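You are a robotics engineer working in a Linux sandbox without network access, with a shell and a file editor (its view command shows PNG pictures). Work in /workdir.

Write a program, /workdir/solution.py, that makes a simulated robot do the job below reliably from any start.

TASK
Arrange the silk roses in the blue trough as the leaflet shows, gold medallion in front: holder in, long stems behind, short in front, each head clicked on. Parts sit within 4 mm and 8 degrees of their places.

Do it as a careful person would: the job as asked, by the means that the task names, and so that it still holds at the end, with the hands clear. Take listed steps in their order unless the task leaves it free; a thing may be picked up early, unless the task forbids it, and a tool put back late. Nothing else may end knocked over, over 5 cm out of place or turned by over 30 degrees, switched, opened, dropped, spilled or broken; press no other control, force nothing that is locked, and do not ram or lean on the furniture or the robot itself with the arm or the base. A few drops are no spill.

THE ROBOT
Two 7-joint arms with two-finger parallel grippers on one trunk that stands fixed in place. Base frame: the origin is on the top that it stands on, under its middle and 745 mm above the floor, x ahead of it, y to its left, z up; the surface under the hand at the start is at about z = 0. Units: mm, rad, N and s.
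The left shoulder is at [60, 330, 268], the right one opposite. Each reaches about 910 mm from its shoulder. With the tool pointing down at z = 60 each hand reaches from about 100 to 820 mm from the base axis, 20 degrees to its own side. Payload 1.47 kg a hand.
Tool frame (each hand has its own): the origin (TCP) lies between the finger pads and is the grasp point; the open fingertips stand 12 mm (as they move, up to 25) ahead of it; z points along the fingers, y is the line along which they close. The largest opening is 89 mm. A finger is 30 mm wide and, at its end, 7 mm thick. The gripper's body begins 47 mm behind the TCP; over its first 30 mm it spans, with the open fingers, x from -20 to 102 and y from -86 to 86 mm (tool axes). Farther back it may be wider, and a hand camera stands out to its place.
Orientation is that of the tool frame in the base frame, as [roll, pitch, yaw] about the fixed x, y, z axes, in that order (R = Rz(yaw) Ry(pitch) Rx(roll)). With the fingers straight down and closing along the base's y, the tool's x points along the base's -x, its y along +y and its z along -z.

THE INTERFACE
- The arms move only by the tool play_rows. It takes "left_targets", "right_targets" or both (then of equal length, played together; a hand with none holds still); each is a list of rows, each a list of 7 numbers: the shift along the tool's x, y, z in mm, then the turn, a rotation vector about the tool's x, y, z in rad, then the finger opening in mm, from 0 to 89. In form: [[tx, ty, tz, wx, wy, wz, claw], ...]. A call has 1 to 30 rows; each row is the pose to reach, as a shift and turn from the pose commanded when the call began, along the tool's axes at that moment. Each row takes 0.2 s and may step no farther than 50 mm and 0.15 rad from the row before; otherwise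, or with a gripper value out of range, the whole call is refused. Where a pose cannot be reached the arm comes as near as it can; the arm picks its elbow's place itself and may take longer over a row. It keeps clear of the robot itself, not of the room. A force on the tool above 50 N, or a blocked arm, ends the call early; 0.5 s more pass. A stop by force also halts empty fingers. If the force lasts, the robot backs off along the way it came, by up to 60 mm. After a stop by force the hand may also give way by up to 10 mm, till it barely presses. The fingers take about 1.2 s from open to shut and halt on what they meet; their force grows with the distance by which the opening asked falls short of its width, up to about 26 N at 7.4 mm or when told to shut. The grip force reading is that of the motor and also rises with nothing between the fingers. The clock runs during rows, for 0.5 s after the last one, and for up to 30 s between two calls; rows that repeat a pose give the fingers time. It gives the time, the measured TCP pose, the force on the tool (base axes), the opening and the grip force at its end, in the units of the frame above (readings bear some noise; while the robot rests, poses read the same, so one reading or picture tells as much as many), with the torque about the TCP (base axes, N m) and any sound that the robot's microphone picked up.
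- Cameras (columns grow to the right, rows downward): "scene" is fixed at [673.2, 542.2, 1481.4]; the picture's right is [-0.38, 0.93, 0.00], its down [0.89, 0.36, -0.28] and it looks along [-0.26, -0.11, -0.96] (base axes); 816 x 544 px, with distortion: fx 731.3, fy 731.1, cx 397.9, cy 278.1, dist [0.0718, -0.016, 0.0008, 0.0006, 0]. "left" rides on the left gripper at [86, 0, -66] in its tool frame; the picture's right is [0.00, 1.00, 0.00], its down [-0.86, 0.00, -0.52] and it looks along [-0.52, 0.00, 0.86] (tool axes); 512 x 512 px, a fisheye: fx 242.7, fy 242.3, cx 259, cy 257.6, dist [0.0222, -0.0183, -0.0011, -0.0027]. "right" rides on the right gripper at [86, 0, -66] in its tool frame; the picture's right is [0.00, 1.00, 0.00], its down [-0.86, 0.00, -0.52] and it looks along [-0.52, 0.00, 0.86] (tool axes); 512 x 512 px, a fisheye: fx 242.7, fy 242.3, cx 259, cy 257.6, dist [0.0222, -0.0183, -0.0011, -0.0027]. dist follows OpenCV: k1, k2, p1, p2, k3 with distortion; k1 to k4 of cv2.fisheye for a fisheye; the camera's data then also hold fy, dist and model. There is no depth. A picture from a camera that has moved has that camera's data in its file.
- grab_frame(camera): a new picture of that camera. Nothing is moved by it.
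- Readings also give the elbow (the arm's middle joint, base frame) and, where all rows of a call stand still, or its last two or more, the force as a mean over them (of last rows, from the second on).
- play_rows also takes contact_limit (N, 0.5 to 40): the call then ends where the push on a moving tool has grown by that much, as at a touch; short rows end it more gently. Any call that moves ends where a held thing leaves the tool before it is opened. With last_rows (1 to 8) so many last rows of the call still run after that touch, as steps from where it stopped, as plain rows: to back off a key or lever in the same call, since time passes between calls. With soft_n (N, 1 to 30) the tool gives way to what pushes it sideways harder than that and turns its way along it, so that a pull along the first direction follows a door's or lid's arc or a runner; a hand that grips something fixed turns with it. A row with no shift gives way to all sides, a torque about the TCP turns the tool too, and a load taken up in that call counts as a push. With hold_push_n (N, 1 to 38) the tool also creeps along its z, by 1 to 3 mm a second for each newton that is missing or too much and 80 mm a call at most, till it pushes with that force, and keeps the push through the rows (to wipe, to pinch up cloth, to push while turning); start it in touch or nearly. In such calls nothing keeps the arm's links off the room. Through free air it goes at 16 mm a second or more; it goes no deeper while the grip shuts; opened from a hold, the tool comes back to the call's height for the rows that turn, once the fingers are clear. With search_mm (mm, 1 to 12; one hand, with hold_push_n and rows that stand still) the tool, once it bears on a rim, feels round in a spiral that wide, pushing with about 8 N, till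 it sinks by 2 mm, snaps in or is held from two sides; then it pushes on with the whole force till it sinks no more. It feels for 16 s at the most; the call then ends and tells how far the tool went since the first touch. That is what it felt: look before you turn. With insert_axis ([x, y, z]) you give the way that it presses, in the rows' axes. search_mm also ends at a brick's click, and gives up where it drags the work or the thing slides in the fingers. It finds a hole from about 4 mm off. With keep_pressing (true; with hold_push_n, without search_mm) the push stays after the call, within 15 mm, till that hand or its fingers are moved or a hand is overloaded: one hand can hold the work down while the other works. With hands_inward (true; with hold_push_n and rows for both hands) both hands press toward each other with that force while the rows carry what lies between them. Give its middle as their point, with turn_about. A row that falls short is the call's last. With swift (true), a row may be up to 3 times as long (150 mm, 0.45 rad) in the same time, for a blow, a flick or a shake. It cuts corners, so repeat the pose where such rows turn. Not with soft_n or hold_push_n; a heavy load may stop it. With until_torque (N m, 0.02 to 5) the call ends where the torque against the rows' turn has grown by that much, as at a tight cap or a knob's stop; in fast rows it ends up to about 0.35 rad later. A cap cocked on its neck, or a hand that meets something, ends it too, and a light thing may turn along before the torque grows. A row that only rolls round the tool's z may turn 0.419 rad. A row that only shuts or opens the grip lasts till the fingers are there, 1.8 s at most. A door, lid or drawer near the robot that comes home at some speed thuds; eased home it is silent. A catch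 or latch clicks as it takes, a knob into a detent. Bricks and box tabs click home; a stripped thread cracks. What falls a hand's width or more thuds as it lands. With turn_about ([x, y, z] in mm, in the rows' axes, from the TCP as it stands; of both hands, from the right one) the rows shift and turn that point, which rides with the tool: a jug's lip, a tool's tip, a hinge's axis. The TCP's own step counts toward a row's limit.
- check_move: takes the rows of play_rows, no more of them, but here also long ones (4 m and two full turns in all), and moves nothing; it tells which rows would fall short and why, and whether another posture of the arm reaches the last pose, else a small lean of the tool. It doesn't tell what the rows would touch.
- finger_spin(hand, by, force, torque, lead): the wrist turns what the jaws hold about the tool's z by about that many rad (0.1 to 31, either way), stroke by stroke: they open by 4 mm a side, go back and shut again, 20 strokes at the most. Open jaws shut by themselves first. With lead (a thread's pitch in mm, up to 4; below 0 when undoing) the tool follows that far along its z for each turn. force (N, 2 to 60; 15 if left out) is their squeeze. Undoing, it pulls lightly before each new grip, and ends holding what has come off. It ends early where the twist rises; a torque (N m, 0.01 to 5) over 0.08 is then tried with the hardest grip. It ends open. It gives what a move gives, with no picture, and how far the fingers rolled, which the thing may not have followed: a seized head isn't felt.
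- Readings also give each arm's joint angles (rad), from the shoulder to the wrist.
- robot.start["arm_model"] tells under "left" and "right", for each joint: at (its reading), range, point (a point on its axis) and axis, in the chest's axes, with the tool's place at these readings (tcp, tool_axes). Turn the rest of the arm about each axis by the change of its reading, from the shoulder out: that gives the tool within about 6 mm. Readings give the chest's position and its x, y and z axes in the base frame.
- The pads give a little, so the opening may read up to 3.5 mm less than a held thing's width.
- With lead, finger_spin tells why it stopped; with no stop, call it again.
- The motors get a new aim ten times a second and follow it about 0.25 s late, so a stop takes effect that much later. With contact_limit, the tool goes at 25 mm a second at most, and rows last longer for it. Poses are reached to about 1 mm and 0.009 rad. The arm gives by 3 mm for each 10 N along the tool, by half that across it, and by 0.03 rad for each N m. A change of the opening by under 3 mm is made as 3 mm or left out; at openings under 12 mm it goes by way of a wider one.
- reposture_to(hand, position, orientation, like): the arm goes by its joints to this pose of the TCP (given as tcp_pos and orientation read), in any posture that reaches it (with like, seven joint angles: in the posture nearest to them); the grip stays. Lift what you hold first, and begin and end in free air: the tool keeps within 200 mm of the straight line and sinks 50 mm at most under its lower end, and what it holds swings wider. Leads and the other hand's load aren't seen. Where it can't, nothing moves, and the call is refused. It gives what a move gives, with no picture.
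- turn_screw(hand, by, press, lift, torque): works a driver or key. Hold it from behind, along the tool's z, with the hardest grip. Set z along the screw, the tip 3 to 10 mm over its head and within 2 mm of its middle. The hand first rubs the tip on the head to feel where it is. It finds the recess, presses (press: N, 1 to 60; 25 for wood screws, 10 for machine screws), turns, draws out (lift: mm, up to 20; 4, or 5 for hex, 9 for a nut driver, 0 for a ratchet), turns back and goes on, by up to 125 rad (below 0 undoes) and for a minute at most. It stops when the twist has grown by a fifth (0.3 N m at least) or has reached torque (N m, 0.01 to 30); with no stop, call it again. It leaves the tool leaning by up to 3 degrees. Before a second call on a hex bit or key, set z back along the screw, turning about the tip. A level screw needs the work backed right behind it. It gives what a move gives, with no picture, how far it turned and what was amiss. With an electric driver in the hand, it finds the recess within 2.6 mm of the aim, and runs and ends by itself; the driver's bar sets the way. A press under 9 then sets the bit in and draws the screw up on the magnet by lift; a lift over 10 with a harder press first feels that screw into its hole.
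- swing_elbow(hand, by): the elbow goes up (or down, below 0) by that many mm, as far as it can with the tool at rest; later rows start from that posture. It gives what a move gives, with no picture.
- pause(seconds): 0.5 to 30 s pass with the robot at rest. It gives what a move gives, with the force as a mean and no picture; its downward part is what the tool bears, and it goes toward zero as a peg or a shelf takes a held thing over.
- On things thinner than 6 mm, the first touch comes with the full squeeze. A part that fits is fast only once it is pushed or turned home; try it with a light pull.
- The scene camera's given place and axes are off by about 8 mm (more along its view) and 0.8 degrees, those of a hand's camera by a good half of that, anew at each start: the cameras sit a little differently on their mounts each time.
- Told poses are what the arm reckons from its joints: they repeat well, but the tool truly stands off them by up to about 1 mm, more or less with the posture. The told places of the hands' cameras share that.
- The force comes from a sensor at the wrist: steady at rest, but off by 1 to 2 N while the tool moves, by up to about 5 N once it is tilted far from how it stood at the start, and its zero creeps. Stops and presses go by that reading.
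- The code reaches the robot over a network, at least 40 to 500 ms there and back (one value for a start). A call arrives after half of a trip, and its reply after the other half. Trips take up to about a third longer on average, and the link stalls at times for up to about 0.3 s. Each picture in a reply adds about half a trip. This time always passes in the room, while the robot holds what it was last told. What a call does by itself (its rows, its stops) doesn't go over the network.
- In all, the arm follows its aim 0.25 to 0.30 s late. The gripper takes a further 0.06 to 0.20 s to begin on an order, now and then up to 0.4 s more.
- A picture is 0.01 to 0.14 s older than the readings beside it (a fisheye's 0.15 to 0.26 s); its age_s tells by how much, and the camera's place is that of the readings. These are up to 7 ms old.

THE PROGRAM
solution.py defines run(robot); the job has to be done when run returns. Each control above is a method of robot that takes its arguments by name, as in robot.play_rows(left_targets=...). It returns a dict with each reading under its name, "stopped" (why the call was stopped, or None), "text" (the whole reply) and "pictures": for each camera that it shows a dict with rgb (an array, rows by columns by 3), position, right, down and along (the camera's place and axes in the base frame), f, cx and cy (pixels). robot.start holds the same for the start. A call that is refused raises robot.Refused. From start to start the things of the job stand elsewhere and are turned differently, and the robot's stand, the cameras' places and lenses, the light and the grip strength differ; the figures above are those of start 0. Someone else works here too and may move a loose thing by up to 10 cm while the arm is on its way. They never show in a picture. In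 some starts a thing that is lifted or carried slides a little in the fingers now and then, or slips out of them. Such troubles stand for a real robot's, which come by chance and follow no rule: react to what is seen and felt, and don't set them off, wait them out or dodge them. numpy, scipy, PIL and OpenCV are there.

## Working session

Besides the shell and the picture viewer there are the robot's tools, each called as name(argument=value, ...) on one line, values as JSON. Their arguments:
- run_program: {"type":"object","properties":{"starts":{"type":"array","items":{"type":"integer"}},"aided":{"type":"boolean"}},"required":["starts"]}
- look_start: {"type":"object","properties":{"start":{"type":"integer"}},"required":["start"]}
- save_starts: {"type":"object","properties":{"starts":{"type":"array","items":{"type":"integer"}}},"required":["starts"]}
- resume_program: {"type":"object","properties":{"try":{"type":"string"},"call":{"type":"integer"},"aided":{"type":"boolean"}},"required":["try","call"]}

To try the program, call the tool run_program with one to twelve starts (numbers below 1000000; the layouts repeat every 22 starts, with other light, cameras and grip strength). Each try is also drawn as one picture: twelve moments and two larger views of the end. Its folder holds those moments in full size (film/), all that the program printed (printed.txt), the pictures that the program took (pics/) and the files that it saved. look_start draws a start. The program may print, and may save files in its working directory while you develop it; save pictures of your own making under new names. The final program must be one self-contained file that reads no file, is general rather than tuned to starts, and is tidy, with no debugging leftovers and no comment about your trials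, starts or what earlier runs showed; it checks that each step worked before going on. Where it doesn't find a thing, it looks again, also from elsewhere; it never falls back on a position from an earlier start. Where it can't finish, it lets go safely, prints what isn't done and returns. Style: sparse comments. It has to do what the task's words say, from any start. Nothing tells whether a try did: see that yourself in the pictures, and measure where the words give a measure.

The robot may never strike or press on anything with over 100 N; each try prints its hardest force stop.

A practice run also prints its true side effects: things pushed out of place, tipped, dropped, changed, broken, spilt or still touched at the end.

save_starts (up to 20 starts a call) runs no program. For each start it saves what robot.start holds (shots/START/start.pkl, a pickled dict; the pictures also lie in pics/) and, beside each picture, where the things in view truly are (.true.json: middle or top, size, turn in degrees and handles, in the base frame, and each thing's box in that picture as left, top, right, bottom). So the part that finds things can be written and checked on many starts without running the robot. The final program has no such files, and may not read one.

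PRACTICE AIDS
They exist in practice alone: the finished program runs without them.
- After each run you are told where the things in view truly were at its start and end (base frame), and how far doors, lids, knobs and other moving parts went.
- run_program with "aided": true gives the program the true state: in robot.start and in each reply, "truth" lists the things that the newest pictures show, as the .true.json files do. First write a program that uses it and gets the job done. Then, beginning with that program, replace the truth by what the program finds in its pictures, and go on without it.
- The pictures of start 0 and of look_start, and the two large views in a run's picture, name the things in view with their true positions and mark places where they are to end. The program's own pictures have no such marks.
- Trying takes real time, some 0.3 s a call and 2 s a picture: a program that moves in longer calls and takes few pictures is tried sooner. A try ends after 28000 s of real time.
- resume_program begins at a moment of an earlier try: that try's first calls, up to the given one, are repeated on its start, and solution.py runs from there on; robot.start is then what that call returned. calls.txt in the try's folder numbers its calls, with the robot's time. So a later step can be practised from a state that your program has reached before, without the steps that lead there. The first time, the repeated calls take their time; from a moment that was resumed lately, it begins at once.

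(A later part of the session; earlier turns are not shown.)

```bash
cd /workdir && cat dev/vision.py
```

```text
def spin(a):
    return np.column_stack([way(a), way(a + PI / 2), UP])


def ramp(v, lo, hi):
    return np.clip((v - lo) / (hi - lo), 0, 1).astype(np.float32)


def box(xs, ys, zs):
    return np.stack(np.meshgrid(xs, ys, zs, indexing="ij"), -1).reshape(-1, 3).astype(float)


def ring(radius, z, n=12):
    return np.array([at(radius * way(2 * PI * k / n), z) for k in range(n)])


def rounded(length, width, radius, z):
    corners = box(np.linspace(-1, 1, 5), (-1, 1), [0]) * [length / 2 - radius, width / 2 - radius, 0]
    return np.vstack([ring(radius, z, 16) + corner for corner in corners])


def stem_parts(length):
    """A stem with its foot at the origin; the lower leaf points along x."""
    outline = [(0, 1), (0.2, 7.2), (0.45, 9.9), (0.75, 6.6), (1, 0)]
    leaf = np.array([[3.3 + 18.9 * t, side * w, 44 + 24.1 * t] for t, w in outline for side in (-1, 1)])
    shaft = np.vstack([ring(2.6, 0), ring(3.8, 5), ring(3.8, length - 8)])
    peg = np.vstack([ring(2.2, length - 8), ring(2.2, length)])
    return [shaft, peg, leaf - 1.7 * UP, leaf * [-1, 1, 1] + 1.7 * UP]


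BOARD, SOCKET, FLOOR, TOP = 9.0, 22.0, 44.0, 80.0
LENGTH = {"long": 128.0, "short": 93.0}
HOLES = box((-66, 0, 66), (-28, 28), [0])
HEAD = [np.vstack([ring(26.3, 0, 24), ring(23, 7, 16), ring(10, 10), ring(22.5, -10, 16), ring(14, -18)])]
# Each thing as a list of convex parts. A head's origin is the middle of its rim, the holder's that of its top.
PARTS = {
    "trough": [np.vstack([rounded(211, 106, 14, 81), rounded(207, 102, 12, 85), rounded(202, 97, 10, 43),
                          rounded(160, 60, 10, 9)])],
    "holder": [np.vstack([rounded(194, 89, 9, 0), rounded(190, 85, 9, -44)])],
    "socket": [np.vstack([ring(9, 0), ring(9, SOCKET)])],
    "handle": [box((-52, 52), (-5, 5), (TOP, TOP + 24))],
    "long": stem_parts(128), "short": stem_parts(93),
    "pink": HEAD, "red": HEAD, "yellow": HEAD, "white": HEAD,
}
# How surely each pixel of a view shows a kind of thing, from 0 to 1.
COVER = {
    "board": lambda v: ramp(v.r - v.b, 0.15, 0.3),
    "trough": lambda v: ramp(v.b - v.r, 0.0, 0.25),
    "filled trough": lambda v: np.max([COVER["trough"](v), COVER["holder"](v),
                                       ramp(v.b - v.r, -0.38, -0.28) * ramp(v.r, 0.0, -0.1)], 0),
    "holder": lambda v: ramp(v.green, 0.08, 0.25),
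    "stem": lambda v: ramp(v.green, 0.08, 0.35),
    "stem on holder": lambda v: ramp(v.green / np.median(np.r_[v.green[(abs(v.green - 0.33) < 0.15) & v.open], 0.33]),
                                     1.25, 1.6),
    "gold": lambda v: ramp(v.b, -0.45, -0.8) * ramp(v.r, 0.1, 0.25),
    "pink": lambda v: ramp(v.r + v.b, 0.15, 0.55),
    "red": lambda v: ramp(v.r + v.b, 0.2, 0.8),
    "yellow": lambda v: ramp(v.b, -0.45, -0.85) * ramp(v.r, -0.1, 0.05),
    "white": lambda v: ramp(abs(v.r - v.b - 0.06), 0.27, 0.14) * ramp(v.green, 0.27, 0.17) * ramp(v.light, 1.0, 0.85),
}


class Thing:
    """A thing's kind and pose; sunk is how much of its lower end is out of sight."""

    def __init__(self, kind, p, R=np.eye(3), sunk=-np.inf):
        self.kind, self.p, self.R, self.sunk = kind, np.asarray(p, float), R, sunk
        self.yaw, self.lean = bearing(R[:, 0]), math.acos(np.clip(R[2, 2], -1, 1))

    def point(self, local):
        return self.p + np.asarray(local, float) @ self.R.T

    def parts(self):
        return [self.point(np.maximum(part, [-np.inf, -np.inf, self.sunk])) for part in PARTS[self.kind]]

    def middle(self):
        return self.point([0, 0, LENGTH.get(self.kind, 0) / 2])

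    def cloud(self):
        return np.vstack([np.linspace(part, np.roll(part, k, 0), 12).reshape(-1, 3)
                          for part in self.parts() for k in (1, len(part) // 4, len(part) // 2)])

    def moved(self, shift, turn=np.eye(3), pivot=np.zeros(3)):
        return Thing(self.kind, pivot + shift + turn @ (self.p - pivot), turn @ self.R, self.sunk)

    def on(self, frame):
        """From the axes of frame to those of the base."""
        return self.moved(frame.p, frame.R)

    def seen_from(self, frame):
        return self.moved(-frame.p @ frame.R, frame.R.T)


def without(views, things):
    """Copies of the views that leave these things out."""
    return [copy.copy(view).hide([part for thing in things for part in thing.parts()], 3) for view in views]


class View:
    """A picture of the hand camera, white-balanced on the gripper's body."""

    def __init__(self, picture, arm, mount):
        axes = np.column_stack([picture[key] for key in ("right", "down", "along")])
        self.told = np.array(picture["position"], float), Rot.from_matrix(axes).as_matrix()
        self.f, self.c = np.array([picture["f"], picture["fy"]]), np.array([picture["cx"], picture["cy"]])
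        self.k = np.array(picture["dist"], float)
        self.place(mount)
        raw = picture["rgb"].astype(np.float32)
        white = np.median(raw[470:495, 215:300], (0, 1))
        rgb = cv2.GaussianBlur(np.minimum(raw / white, 255 / white.max()), (0, 0), 0.6) + 0.02
        self.light = rgb[..., 1]
        self.r, self.b = np.log(rgb[..., 0] / self.light), np.log(rgb[..., 2] / self.light)
        self.green = np.minimum(-0.6 * self.r - 0.5 * self.b, 0.1 - 2 * self.r)
        rows, columns = np.indices(self.light.shape)
        self.open = (np.hypot(columns - self.c[0], rows - self.c[1]) < 258) & (rows < 400)
        g, tip = 0.48 * arm.gap + 0.5, 26 - 13 * (arm.gap / 89) ** 2.5
        finger = np.vstack([box((-16, 16), (g, g + 9), [tip]), box((-16, 16), (g, g + 16), (tip - 13, tip - 42))])
        link = np.vstack([box((-14, 14), (g + 2, g + 26), [tip - 40]), box((-9, 9), (20, g + 55), [-52])])
        self.hide([arm.p + part * [1, side, 1] @ arm.R.T for part in (finger, link) for side in (-1, 1)])

    def place(self, mount):
        p, R = self.told
        self.p, self.R = p + R @ mount[:3], R @ Rot.from_rotvec(mount[3:]).as_matrix()
        return self

    def bend(self, t):
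        return 1 + t ** 2 * (self.k[0] + t ** 2 * (self.k[1] + t ** 2 * (self.k[2] + t ** 2 * self.k[3])))

    def pixel(self, points):
        X = (points - self.p) @ self.R
        r = np.hypot(X[..., 0], X[..., 1]) + 1e-9
        t = np.arctan2(r, X[..., 2])
        return X[..., :2] * (t * self.bend(np.minimum(t, 1.4)) / r)[..., None] * self.f + self.c

    def hit(self, pixels, z):
        """Where the rays through these pixels meet the level z."""
        x = (pixels - self.c) / self.f
        t = r = np.hypot(x[..., 0], x[..., 1]) + 1e-9
        for _ in range(5):
            t = r / self.bend(t)
        ray = np.concatenate([x * (np.sin(t) / r)[..., None], np.cos(t)[..., None]], -1) @ self.R.T
        return self.p + ray * ((z - self.p[2]) / np.minimum(ray[..., 2], -0.05))[..., None]

    def hide(self, parts, rim=0):
        """Leave these convex parts out of all that is measured in this view."""
        mask = np.zeros(self.open.shape, np.uint8)
        for part in parts:
            cv2.fillConvexPoly(mask, cv2.convexHull(self.pixel(part).round().astype(np.int32)), 1)
        self.open = self.open & (cv2.dilate(mask, np.ones((2 * rim + 1,) * 2, np.uint8)) == 0)
        return self

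    def sample(self, image, points):
        """The image's values at these points; NaN where they aren't in view."""
        column, row = np.clip(self.pixel(points).round().astype(int), 0, len(image) - 1).T
        return np.where(self.open[row, column], image[row, column], np.nan)

    def holes(self):
        """Pixels of small dark spots in the holder's green."""
        around = cv2.medianBlur((np.clip(self.light, 0, 1) * 255).astype(np.uint8), 25) / 255
        dark = 1 - self.light / np.maximum(around, 0.03)
        count, labels, stats, _ = cv2.connectedComponentsWithStats(((dark > 0.3) & self.open).astype(np.uint8))
        found = []
        for n in range(1, count):
            x, y, w, h, area = stats[n]
            if 8 < area < 330 and area > 0.55 * w * h and max(w, h) < 2 * min(w, h) and min(x, y) > 4:
                crop = np.s_[y - 4:y + h + 4, x - 4:x + w + 4]
                spot = cv2.dilate((labels[crop] == n).astype(np.uint8), np.ones((3, 3), np.uint8)) > 0
                if np.mean(self.green[crop][~spot] > 0.15) > 0.8 and self.open[crop][spot].all():
                    m = cv2.moments(ramp(dark[crop], 0.12, 0.42) * spot)
                    found.append([x - 4 + m["m10"] / m["m00"], y - 4 + m["m01"] / m["m00"]])
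        return np.array(found).reshape(-1, 2)


class Patch:
    """The part of a view around some points, redrawn without distortion."""

    def __init__(self, view, cover, points, margin):
        rays = (points - view.p) / np.linalg.norm(points - view.p, axis=1)[:, None]
        along = rays.mean(0) / np.linalg.norm(rays.mean(0))
        side = np.cross(rays[np.argmin(rays @ along)], along)
        side /= np.linalg.norm(side)
        self.p, self.R = view.p, np.column_stack([side, np.cross(along, side), along])
        self.f, self.corner = view.f[0], 0
        self.f *= min(1, 200 / np.ptp(self.flat(points), axis=0).max())
        flat = self.flat(points)
        self.corner, self.size = flat.min(0) - margin, tuple(int(n) for n in np.ptp(flat, axis=0) + 2 * margin)
        u, v = np.meshgrid(*[np.arange(n) + c for n, c in zip(self.size, self.corner)])
        source = view.pixel(view.p + np.dstack([u, v, np.full_like(u, self.f)]) @ self.R.T).astype(np.float32)
        self.cover = cv2.remap(cover.astype(np.float32), source, None, cv2.INTER_LINEAR)
        self.open = cv2.remap(view.open.astype(np.float32), source, None, cv2.INTER_LINEAR)

    def flat(self, points):
        X = (points - self.p) @ self.R
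        return X[:, :2] / np.maximum(X[:, 2:], 5) * self.f - self.corner

    def draw(self, parts):
        canvas = np.zeros((4 * self.size[1], 4 * self.size[0]), np.uint8)
        for part in parts:
            outline = cv2.convexHull(np.clip(self.flat(part) * 64 + 24, -9e4, 9e4).astype(np.int32))
            cv2.fillConvexPoly(canvas, outline, 255, shift=4)
        return cv2.resize(canvas, self.size, interpolation=cv2.INTER_AREA) / np.float32(255)

    def misfit(self, parts, blur):
        return cv2.GaussianBlur((self.draw(parts) - self.cover) * self.open, (0, 0), blur).ravel()


def fit(views, cover, thing, doubt, axes=np.eye(3), pivot=None, blurs=(3, 1)):
    """Move a thing till its outline matches the cover in all views.

    doubt gives the expected shifts along and turns about the axes; zeros keep them. The result tells the
    share of the outline that is covered and a gain to rank rival fits by.
    """
    pivot, points = thing.p if pivot is None else pivot, np.vstack(thing.parts())
    patches = [Patch(view, COVER[cover](view), points, 4 * blurs[0]) for view in views]
    levers = [np.linalg.norm(np.cross(axis, points - pivot), axis=1).max() for axis in axes.T]
    doubt = np.array(doubt, float)
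    steps = np.diag(0.5 / np.r_[1, 1, 1, levers])[doubt > 0]
    stiff, x = np.diag(0.3 * (steps.sum(1) / doubt[doubt > 0]) ** 2), np.zeros(len(steps))

    def posed(x):
        shift, turn = (x @ steps).reshape(2, 3) @ axes.T
        return thing.moved(shift, Rot.from_rotvec(turn).as_matrix(), pivot)

    def misfit(x, blur):
        parts = posed(x).parts()
        return np.concatenate([patch.misfit(parts, blur) for patch in patches])

    for blur in blurs:
        for _ in range(10):
            J = np.array([misfit(x + e, blur) - misfit(x - e, blur) for e in np.eye(len(x))]) / 2
            move = np.linalg.solve(J @ J.T + stiff + 0.01 * np.eye(len(x)), -J @ misfit(x, blur) - stiff @ x)
            x = x + np.clip(move, -3 * blur, 3 * blur)
            if np.abs(move).max() < 0.1 * blur:
                break
    found = posed(x)
    drawn = [patch.draw(found.parts()) * patch.open for patch in patches]
    area, met = np.array([[d.sum(), (d * patch.cover).sum()] for d, patch in zip(drawn, patches)]).T
    found.share = met.sum() / max(area.sum(), 60)
    found.gain = (2 * met - area) @ [patch.f ** -2 for patch in patches]
    return found


def match_holes(view, z, stretch):
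    """The holder with its top at level z, and the numbers and pixels of its holes; None if not seen."""
    pixels = view.holes()
    spots, pattern, found = view.hit(pixels, z) @ [1, 1j, 0], HOLES @ [1, 1j, 0], None
    for a, b in itertools.combinations(spots, 2):
        for i, j in itertools.permutations(range(6), 2):
            turn = (b - a) / (pattern[j] - pattern[i])
            if abs(abs(turn) - 1) < stretch and turn.imag >= 0:
                apart = np.abs((a + turn * (pattern - pattern[i]))[:, None] - spots)
                seen = np.flatnonzero(apart.min(1) < 3)
                if len(seen) > (len(found[1]) if found else 4):
                    near = apart.argmin(1)[seen]
                    turn, middle = np.polyfit(pattern[seen], spots[near], 1)
                    found = Thing("holder", [middle.real, middle.imag, z], spin(np.angle(turn))), seen, pixels[near]
    return found


def calibrate(sights):
    """The camera's offset on its mount and the holder's pose, from its holes in several views."""
    first = sights[0][1]

    def misfit(x):
        holes = Thing("holder", at(x[6:], first.p[2]), spin(x[8])).point(HOLES)
        errors = [view.place(x[:6]).pixel(holes[seen if holder.R[:, 0] @ first.R[:, 0] > 0 else 5 - seen]) - pixels
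                  for view, holder, seen, pixels in sights]
        return np.r_[np.vstack(errors).ravel(), 0.04 * x[:3], 30 * x[3:6]]

    best = least_squares(misfit, np.r_[np.zeros(6), first.p[:2], first.yaw], x_scale="jac")
    return best.x[:6], Thing("holder", at(best.x[6:], first.p[2]), spin(best.x[8])), best.fun[:-6].std()


class Grid:
    """Level points in rows and columns, round the middle of a frame and along its axes."""

    def __init__(self, frame, length, width, step):
        xs, ys = np.arange(-length / 2, length / 2, step), np.arange(-width / 2, width / 2, step)
        self.R, self.step, self.shape = frame.R, step, (len(xs), len(ys))
        self.points = frame.point(box(xs, ys, [0]))


def agreed(views, cover, points):
    """The least cover of each point among the three nearest views, if two of them show it."""
    values = np.array([view.sample(COVER[cover](view), points) for view in views])
    order = np.argsort([np.linalg.norm(points - view.p, axis=1) for view in views], 0)
    values = np.take_along_axis(values, order[:3], 0)
    return np.where(np.isfinite(values).sum(0) > 1, np.nan_to_num(values, nan=1).min(0), 0)


def within(trough, points, rim):
    return (np.abs((points - trough.p) @ trough.R)[..., :2] < [105 + rim, 52.5 + rim]).all(-1)


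def find_outline(views, grid, kind, size):
    """The pose at which the rim of a box of this size stands out best from its surroundings, if it does."""
    cover, best = agreed(views, kind, grid.points + size[2] * UP).reshape(grid.shape), (0.15, None)
    cells = box(*[np.arange(-65, 66)] * 2, [0]).reshape(131, 131, 3)
    for yaw in np.arange(0, PI, 0.035):
        out = (np.abs(cells @ spin(yaw)) - np.array(size) / 2 / grid.step)[..., :2].max(2)
        rim, around = (out > -3) & (out < -0.5), (out > 1.5) & (out < 6)
        score = cv2.filter2D(cover, -1, rim / rim.sum() - around / around.sum(), borderType=cv2.BORDER_CONSTANT)
        if score.max() > best[0]:
            best = score.max(), Thing(kind, grid.points[score.argmax()], grid.R @ spin(yaw))
    return best[1]


def best_fit(views, cover, guesses, doubt):
    rough = [fit(views, cover, guess, doubt, blurs=(doubt[0] / 1.6,)) for guess in guesses]
    return fit(views, cover, max(rough, key=lambda stem: stem.gain), doubt, blurs=(2, 1))


def nearest(views, p, count):
    return sorted(views, key=lambda view: span(view.p, p))[:count]


def find_standing(views, grid, trough):
    """The stems that stand outside the trough: in a socket, on the board or on a socket's rim."""
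    points, tried, stems = grid.points[~within(trough, grid.points, 3)], [], []
    spots = points[agreed(views, "stem", points + 50 * UP) > 0.3]
    height = np.mean([agreed(views, "stem", spots + z * UP) for z in range(34, 94, 6)], 0)
    for spot in spots[np.argsort(-height)[:(height > 0.75).sum()]]:
        if all(span(spot, p) > 12 for p in tried + [stem.p for stem in stems]):
            guesses = [Thing(kind, at(spot, BOARD + raised), spin(k * PI / 3), SOCKET - raised)
                       for kind in LENGTH for k in range(3) for raised in (0, SOCKET)]
            stem = best_fit(nearest(views, spot, 3), "stem", guesses, (4, 4, 0, 0, 0, 1))
            stems += [stem] * bool(stem.share > 0.75)
            tried.append(spot)
    return stems


def find_fallen(views, grid, trough, known, kinds, hints=()):
    """Stems of these kinds that lie or lean beside the trough or on it, the clearest first."""
    stems = []
    for cover, hidden, low, least in (("stem", [trough], 4, 0), ("stem on holder", [], TOP + 3, 0.01)):
        shown, levels = without(views, known + hidden + stems), low + np.arange(0, 90, 5)
        filled = np.array([agreed(shown, cover, grid.points + z * UP) for z in levels]) > 0.5
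        mask = cv2.dilate(filled.any(0).reshape(grid.shape).astype(np.uint8), np.ones((5, 5), np.uint8))
        count, labels = cv2.connectedComponents(mask)
        for n in range(1, count):
            level, cell = np.nonzero(filled & (labels.ravel() == n))
            cloud = grid.points[cell] + levels[level, None] * UP
            if len(cloud) > 60:
                axis = np.linalg.svd(cloud - cloud.mean(0), full_matrices=False)[2][0]
                ends = np.percentile((cloud - cloud.mean(0)) @ axis, [1, 99])
                middle = cloud.mean(0) + ends.mean() * axis
                if ends[1] - ends[0] > 40:
                    guesses = lying(middle, axis, kinds) + [hint for hint in hints if span(hint.middle(), middle) < 40]
                    stem = best_fit(nearest(shown, middle, 3), cover, guesses, (8, 8, 8, 0.5, 0.5, 0.5))
                    stems += [stem] * bool(stem.share > 0.5 and stem.gain > least)
    return sorted(stems, key=lambda stem: -stem.gain)


def lying(middle, axis, kinds):
    """The ways in which a stem may lie along an axis."""
    side = np.cross(UP, axis) / np.linalg.norm(np.cross(UP, axis))
    return [Thing(kind, middle - z * LENGTH[kind] / 2, np.column_stack([side, np.cross(z, side), z]) @ spin(roll))
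            for kind in kinds for z in (axis, -axis) for roll in (-PI / 4, 0, PI / 4, PI / 2)]


def shade(view, head):
    """The colour of a head that matched as red or pink."""
    points = head.point(box(*[np.arange(-12, 13, 2)] * 2, [0]))
    red, blue = (np.nansum(view.sample(np.exp(channel) * view.light, points)) for channel in (view.r, view.b))
    return head.kind if head.kind not in ("pink", "red") else "red" if red > 2 * blue else "pink"


def find_heads(views, grid, trough, colour):
    """Places where a disc of this colour stands out from its surroundings, the clearest first."""
    points = grid.points + 48 * UP
    cover = agreed(views, colour, points).reshape(grid.shape)
    radius = grid.step * np.hypot(*np.mgrid[-20:21, -20:21])
    disc, around = radius < 20, (radius > 30) & (radius < 38)
    score = cv2.filter2D(cover, -1, disc / disc.sum() - around / around.sum()).ravel()
    score[within(trough, points, 15)] = 0
    heads = []
    while score.max() > 0.4:
        heads.append(Thing(colour, at(points[score.argmax()], 52), grid.R))
        score[np.linalg.norm(points - heads[-1].p, axis=1) < 40] = 0
    return [head for head in heads if shade(*nearest(views, head.p, 1), head) == colour]
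```

```bash
cd /workdir && sed -n 1,400p dev/job.py
```

```text
# Holes are numbered as in HOLES; the odd ones are in the back row, away from the medallion.
STEMS = {3: "long", 5: "long", 1: "long", 2: "short", 4: "short", 0: "short"}
HEADS = {0: "pink", 2: "yellow", 4: "pink", 1: "white", 3: "red", 5: "white"}
GRASP = {"long": 119.0, "short": 92.0}
ASKEW = math.radians(20)
CRUISE = 275.0
LENS = np.array([86.0, 0.0, -66.0])
STATIONS = (0, 217, 1.3), (1, 217, -1.4), (1, 165, 1.4), (2, 165, 0), (2, 217, 1.3), (0, 165, -1.3)


def hand(claw):
    """Boxes (low and high corner, in the tool's axes) round the fingers, links, body, camera and wrist."""
    halves = (16 + claw / 2, 58 + claw / 3, 55, 25, 55)
    spans = ((-16, 16, 26), (-9, 9, -25), (-26, 32, -47), (30, 114, -62), (-55, 55, -115))
    return np.array([[[low, -half, -330], [high, half, front]] for half, (low, high, front) in zip(halves, spans)])


def around(step, turns):
    """Offsets in a plane, from the middle outward."""
    grid = box(*[np.arange(-turns, turns + 1)] * 2, [0]) @ [[1, 0, 0], [0.5, 0.87, 0], [0, 0, 0]]
    offsets = [step * p for p in grid if np.linalg.norm(p) < turns + 0.1]
    return sorted(offsets, key=lambda p: math.hypot(p[0], 1.1 * p[1]))


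def grips(stem):
    """Tool poses that bring the fingertips' lowest edge to a fallen stem's axis. The first one lets it be stood up."""
    others = itertools.product((0, 0.25, -0.25, 0.45, -0.45), (0, 0.35, -0.35, 0.7, -0.7),
                               (83, 24, LENGTH[stem.kind] - 14, 9), (0, PI))
    for roll, lean, along, side in ((0, np.clip(stem.lean - 0.6, 0, 1), 83, PI), *others):
        R = spin(bearing(stem.R[:, 2])) @ Rot.from_euler("yx", [lean, roll]).as_matrix() @ down(side)
        grasp = stem.point([0, 0, along])
        if R[2, 0] > -0.4 and 15 * abs(roll) < max(grasp[2] - BOARD - 2, 1):
            yield grasp - R @ [np.clip(-45 * R[2, 0], -15, 15), 0, 26], R


class Job:
    def __init__(self, robot):
        self.robot, self.arm = robot, Arm(robot, "left")
        self.mount = np.zeros(6)
        self.board = self.grid = self.trough = self.holder = self.view = None
        self.held = self.width = self.taken = None
        self.stems, self.heads, self.loose, self.sockets = {}, {}, [], []
        self.chosen, self.gripped = [], []
        self.filled, self.dropped, self.surveys = False, False, 0
        self.troubles = Trouble, robot.Refused, ValueError, cv2.error

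    # Moving and looking

    def look(self):
        return View(self.robot.grab_frame(camera="left")["pictures"]["left"], self.arm, self.mount)

    def postures(self, p, R):
        return [q for q in self.arm.chain.postures(p, R) if q[5] * self.arm.wrist > 0]

    def reaches(self, p, R):
        return bool(self.postures(p, R))

    def strain(self, p, heading):
        """How far the last joint is turned at this pose."""
        return min((abs(q[6]) for q in self.postures(p, down(heading))), default=PI)

    def obstacles(self):
        handle = Thing("handle", self.trough.p, self.trough.R)
        return np.vstack([thing.cloud() for thing in (*self.loose, *self.placed(), *self.sockets, self.trough, handle)])

    def clear(self, p, R, heights=(0,), margin=5):
        """Whether the hand keeps off all known things, at this pose raised by each of the heights."""
        points, boxes = ((self.obstacles() - p) @ R)[:, None], hand(self.arm.claw)
        return not any((abs(points - z * R[2] - boxes.mean(1)) < np.ptp(boxes, axis=1) / 2 + margin).all(2).any()
                       for z in heights)

    def room(self, p, R, margin=5):
        """Whether the hand can come straight down to this pose. It chooses the wrist's posture for that."""
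        forearm = (p - 330 * R[:, 2] - self.board.p) @ self.board.R[:, 1]
        if forearm < 205 - margin and self.clear(p, R, range(7, 170, 20), margin):
            for _ in range(2):
                if self.reaches(p, R) and self.reaches(at(p, CRUISE), R):
                    return True
                self.arm.wrist *= -1
        return False

    def rise(self, z=CRUISE, gently=0):
        if gently:
            self.arm.shift(gently * UP, step=6)
        for _ in range(3):
            if self.arm.p[2] < z - 5:
                self.arm.shift((z - self.arm.p[2]) * UP, step=25)
        if self.held:
            self.holding()

    def fly(self, *poses):
        """Go over the things to the first of these poses that is in reach."""
        for p, R in sorted(poses, key=lambda pose: not self.reaches(*pose)):
            if self.arm.travel(p, R):
                return
            if self.held:
                self.holding()
            if self.arm.stopped:
                raise Trouble("the arm met something on its way")
        raise Trouble("a place is out of reach")

    def hover(self, p, headings, ahead=0.0):
        """Fly to one of these headings, with the point ahead of the TCP at p."""
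        self.fly(*[(p - ahead * way(a), down(a)) for a in headings])

    def ease(self, p, R=None, step=8, limit=4):
        if not self.arm.move(p, R, step=step, contact_limit=limit):
            raise Trouble("the hand touched something")

    def spot_board(self):
        """Find the work board from high up. Its y axis points back toward the arm."""
        chain, views = self.arm.chain, []
        self.rise(360)
        self.surveys += 1
        for turn in (0.3, -0.2, -0.7):
            self.hover(at(chain.shoulder + (300 + 30 * self.surveys) * way(turn), 360), (PI, 2.5, 3.8))
            views.append(self.look())
        grid = Grid(Thing("table", at(chain.shoulder + 300 * way(0), 0)), 1400, 1600, 8)
        board = find_outline(views, grid, "board", (760, 320, BOARD))
        if board is None:
            raise Trouble("the board isn't seen")
        self.board = board.moved(0, spin(PI * (board.R[:, 1] @ (board.p - chain.shoulder) > 0)), board.p)
        self.grid, chain.ahead = Grid(self.board, 1000, 420, 2), -self.board.R[:, 1]

    def survey(self, reach=340):
        """Pictures along a zigzag over the board, from other places each time."""
        self.rise()
        self.surveys += 1
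        xs, y = np.linspace(-reach, reach, round(reach / 75) + 1 + self.surveys % 2), 20 * ((self.surveys + 1) % 3) - 50
        views = []
        for k, x in enumerate(xs[::-1] if (self.arm.p - self.board.p) @ self.board.R[:, 0] > 0 else xs):
            p = self.board.point([x, y + 30 * (-1) ** k, CRUISE])
            self.hover(p, self.board.yaw + PI / 2 + np.array([0, -0.65, 0.65]))
            views.append(self.look())
        return views

    def lengthwise(self, thing):
        return thing.yaw % PI + np.array([0, PI])

    def nearer_first(self, headings):
        return sorted(headings, key=lambda a: abs(wrap(a - self.arm.yaw)))

    def place(self, hole):
        return at(self.trough.point(HOLES[hole]), TOP)

    def placed(self):
        return [thing.on(self.trough) for thing in (*self.stems.values(), *self.heads.values())]

    def in_hand(self):
        return [self.held.on(self.arm)] if self.held else []

    def refit_trough(self, views, trough, blurs=(3, 1)):
        things = [thing.on(trough) for thing in (*self.stems.values(), *self.heads.values())] + self.in_hand()
        cover = "filled trough" if self.filled else "trough"
        return fit(without(views, things), cover, trough, (9, 9, 0, 0, 0, 0.2), blurs=blurs)

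    def track(self):
        """Find the trough again from where the hand is. True if it is where it was."""
        self.view = self.look()
        seen = self.refit_trough([self.view], self.trough)
        if seen.share > 0.8 and np.abs(seen.point(HOLES) - self.trough.point(HOLES)).max() < 3.5:
            return True
        seen = self.refit_trough([self.view], seen, (5, 2, 1))
        self.trough = seen if seen.share > 0.8 else self.spot_trough(self.survey(200))
        return False

    def approach(self, go):
        """Make a move that depends on the trough's place, till the trough is found where it was."""
        for _ in range(4):
            go()
            if self.held:
                self.holding()
            if self.track():
                return
        raise Trouble("the trough doesn't stay put")

    def spot_trough(self, views):
        seen = find_outline(views, self.grid, "trough", (210, 105, 82))
        if seen is None:
            raise Trouble("the trough isn't seen")
        if self.trough and seen.R[:, 0] @ self.trough.R[:, 0] < 0:
            seen = seen.moved(0, spin(PI), seen.p)
        return self.refit_trough(nearest(views, seen.p, 2), seen, (5, 2, 1))

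    def tool_pose(self, target):
        """The pose of the tool that brings the held thing to target."""
        R = target.R @ self.held.R.T
        return target.p - R @ self.held.p, R

    def take(self, thing, width):
        self.arm.grip(0)
        if abs(self.arm.gap - width) > 3.5:
            self.arm.grip(min(89, width + 25))
            raise Trouble(f"the grip missed ({thing.kind})")
        held, pads = thing.seen_from(self.arm), np.array([1, 0, 1])
        self.held = Thing(held.kind, held.p * pads, turning(held.R[:, 2], held.R[:, 2] * pads) @ held.R)
        self.width, self.taken = width, Thing("tool", self.arm.p, self.arm.R)

    def lift(self, z=CRUISE):
        """Raise what was gripped. If it is caught, a light and steady pull eases it out."""
        arm = self.arm
        free, rest = arm.p[2] + 22, arm.force[2]
        arm.shift(25 * UP, step=6, contact_limit=5)
        for _ in range(40):
            if arm.p[2] > free:
                return self.rise(z)
            arm.shift(np.clip(3 - 0.3 * (rest - arm.force[2]), 0, 3) * UP, settle=12)
        self.release(self.width + 12)
        raise Trouble("it is caught")

    def holding(self):
        if self.arm.gap < 0.6 * self.width:
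            kind, self.held, self.dropped = self.held.kind, None, True
            raise Trouble(f"it slipped out of the fingers ({kind})")

    def release(self, claw):
        self.arm.grip(claw)
        self.held = None

    def lower(self):
        """Lower the held thing onto the board, let go and rise."""
        arm = self.arm
        lowest = self.held.on(arm).cloud()[:, 2].min()
        if arm.shift((BOARD + 20 - lowest) * UP, step=12, contact_limit=3):
            arm.shift(-36 * UP, step=2, contact_limit=2)
        self.release(min(89, self.width + 20))
        self.rise(gently=40)

    def lay_down(self):
        """Lay the held stem on another, free part of the board, where there is room to take it again."""
        stem = self.held.on(self.arm)
        taken = np.vstack([self.obstacles(), self.held.on(self.taken).middle()])[:, :2]
        places = self.board.point(box((0, 45, -45, 90, -90), (-100, -70, -125), [BOARD + 9]))
        for p, a in itertools.product(places, self.board.yaw + PI / 4 * np.array([0, 4, 1, 3, 5, 7, 2, 6])):
            laid = lying(p, way(a), [stem.kind])[1]
            tool = self.tool_pose(Thing(stem.kind, laid.p, spin(a - bearing(stem.R[:, 2])) @ stem.R))
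            if (all(np.linalg.norm(taken - end[:2], axis=1).min() > 35 for end in (laid.p, p, 2 * p - laid.p))
                    and self.room(*next(grips(laid)), 12) and self.room(*tool)):
                self.fly((at(tool[0], CRUISE), tool[1]))
                self.lower()
                return laid
        raise Trouble("there is no free place on the board")

    def set_down(self):
        """Put a head back on its pin, a stem on a free place and the holder where it stood."""
        self.rise(CRUISE + 30)
        if self.held.kind in LENGTH:
            return self.lay_down()
        p, R = self.taken.p, self.taken.R
        self.hover(at(p, CRUISE), [self.taken.yaw])
        self.ease(p + 25 * UP, R, step=20)
        self.arm.move(p - 2 * UP, R, step=2, contact_limit=3)
        self.release(self.width + 22)

    # Trough and holder

    def prepare(self):
        """Find trough and holder, calibrate the camera on the holder's holes, and find the front."""
        self.arm.grip(89)
        self.spot_board()
        self.arm.wrist = -1
        views = self.survey()
        self.holder = self.spot_holder(views)
        for _ in range(4):
            sights = []
            for k, z, aside in STATIONS:
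                heading = bearing(self.holder.p - self.arm.chain.shoulder) + 1.1 + 2 * k
                self.hover(at(self.holder.p - 70 * way(heading + aside), z), heading + np.array([0, 0.4, -0.4]))
                view = self.look()
                match = match_holes(view, TOP - 27, 0.15)
                if match:
                    sights.append((view, *match))
                    self.holder = match[0]
            if len(sights) > 4:
                mount, self.holder, error = calibrate(sights)
                if error < 0.5:
                    break
            else:
                self.holder = self.spot_holder(self.survey())
        else:
            raise Trouble("the camera couldn't be calibrated")
        self.mount = mount
        self.trough = self.spot_trough([view.place(mount) for view in views])
        self.overlook()
        self.find_front()

    def find_front(self):
        """Look at the trough's far side: it bears the medallion, or it is plain blue and is the back."""
        if self.trough.R[:, 1] @ (self.trough.p - self.arm.chain.shoulder) > 0:
            self.trough = self.trough.moved(0, spin(PI), self.trough.p)
        middle, plain = self.trough.point(box(np.arange(-6, 7, 2), [-52], np.arange(54, 67, 2))), 0
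        headings = self.trough.yaw - PI / 2 + np.array([0, 0.5, -0.5, 1, -1])
        for aside in (0, 50, -50, 90, -90):
            self.hover(self.trough.point([aside, -150, 215]), headings, LENS[0])
            view = self.look()
            gold, blue = (np.nan_to_num(view.sample(COVER[cover](view), middle)).mean() for cover in ("gold", "trough"))
            if gold > 0.3:
                return
            plain += blue > 0.6
            if plain == 2:
                self.trough = self.trough.moved(0, spin(PI), self.trough.p)
                return
        raise Trouble("the medallion isn't seen")

    def spot_holder(self, views):
        matches = [(span(view.p, match[0].p), match[0]) for view in views
                   for match in [match_holes(view, TOP - 27, 0.15)] if match]
        if not matches:
            raise Trouble("the holder isn't seen")
        return min(matches, key=lambda match: match[0])[1]

    def overlook(self):
        """Measure the empty trough from straight above."""
        self.rise(215)
        self.approach(lambda: self.hover(at(self.trough.p, 215), self.lengthwise(self.trough), 60))
        self.trough = self.refit_trough([self.view], self.trough)

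    def pick_holder(self):
        arm = self.arm
        arm.grip(89)
        self.overlook()
        for _ in range(6):
            self.hover(at(self.holder.p, 215), self.lengthwise(self.holder))
            before = self.holder
            self.ease(at(before.p, 150), step=20)
            match = match_holes(self.look(), TOP - 27, 0.04)
            self.holder = match[0] if match else self.spot_holder(self.survey())
            if match and span(before.p, self.holder.p) < 1.5:
                break
            self.rise(215)
        else:
            raise Trouble("the holder doesn't stay put")
        heading = arm.yaw + wrap(self.holder.yaw - arm.yaw, PI)
        arm.claw = 40
        self.ease(at(self.holder.p, 115), down(heading), step=15)
        self.ease(at(self.holder.p, 81), down(heading))
        self.take(Thing("holder", self.holder.p, spin(heading)), 10)
        self.lift(228)

    def put_holder(self):
        arm = self.arm
        self.pick_holder()
        for _ in range(2):
            self.track()
            self.hover(at(self.trough.p, 228), self.nearer_first(self.lengthwise(self.trough)))
            level = lambda p, z: Thing("holder", at(p, z), spin(arm.yaw + wrap(self.trough.yaw - arm.yaw, PI)))
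            for z in (150, 135):
                self.holding()
                seen = fit([self.look()], "holder", self.held.on(arm), (3, 1, 5, 0.01, 0.03, 0.05), arm.R, arm.p)
                self.held = seen.seen_from(arm)
                arm.move(*self.tool_pose(level(self.trough.p, z)), step=10, contact_limit=5)
            for offset in around(2.2, 1):
                self.aim(level(self.trough.p + offset, 135), 5)
                if arm.shift(-16 * UP, step=3, contact_limit=5):
                    arm.shift(-46 * UP, step=5, contact_limit=6)
                self.holding()
                if self.held.on(arm).p[2] < TOP + 15:
                    self.release(40)
                    self.filled = True
                    return self.rise(215)
                arm.shift((135 - self.held.on(arm).p[2]) * UP, step=8)
            self.rise(228)
            self.hover(at(self.holder.p, 228), self.lengthwise(self.holder))
        raise Trouble("the holder doesn't go into the trough")

    def check_holder(self):
        self.arm.grip(89)
        for turn in (0, 1, -1):
            self.approach(lambda: self.hover(at(self.trough.p, 215), self.lengthwise(self.trough) + turn, 40))
            match = match_holes(self.view, TOP, 0.025)
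            if match and span(match[0].p, self.trough.p) < 6:
                return
        raise Trouble("the holder doesn't sit in the trough")

    # Stems

    def pick_stem(self, stem, hole):
        arm, length = self.arm, LENGTH[stem.kind]
        goal, foot = self.place(hole), stem.p[2]
        self.rise()
        facing = stem.yaw + PI * (way(stem.yaw) @ way(self.board.yaw + 1) < 0)
        self.hover(at(stem.p, 230), facing + np.array([0.8, 0.8 + PI, -0.8, PI - 0.8]))
        arm.grip(24)
        views = [self.look()]
        stem = self.study(views, stem)

        def merit(a):
            pick, put = down(stem.yaw + a), down(self.trough.yaw + a)
            return (not self.clear(at(stem.p, foot + GRASP[stem.kind]), pick),
                    not (self.reaches(at(goal, 310), put) and self.reaches(at(stem.p, 230), pick)))

        heading = stem.yaw + min((ASKEW, PI - ASKEW, -ASKEW, PI + ASKEW), key=merit)
        self.hover(at(stem.p, 230), [heading])
        self.ease(at(stem.p, foot + length + 42), down(heading), step=15)
        views.append(self.look())
        seen = self.study(views, stem)
        if span(seen.p, stem.p) > 4 or seen.kind != stem.kind:
            raise Trouble("the stem has moved")
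        heading += wrap(seen.yaw - stem.yaw, PI)
        self.ease(at(seen.p, seen.p[2] + length + 30), down(heading))
```

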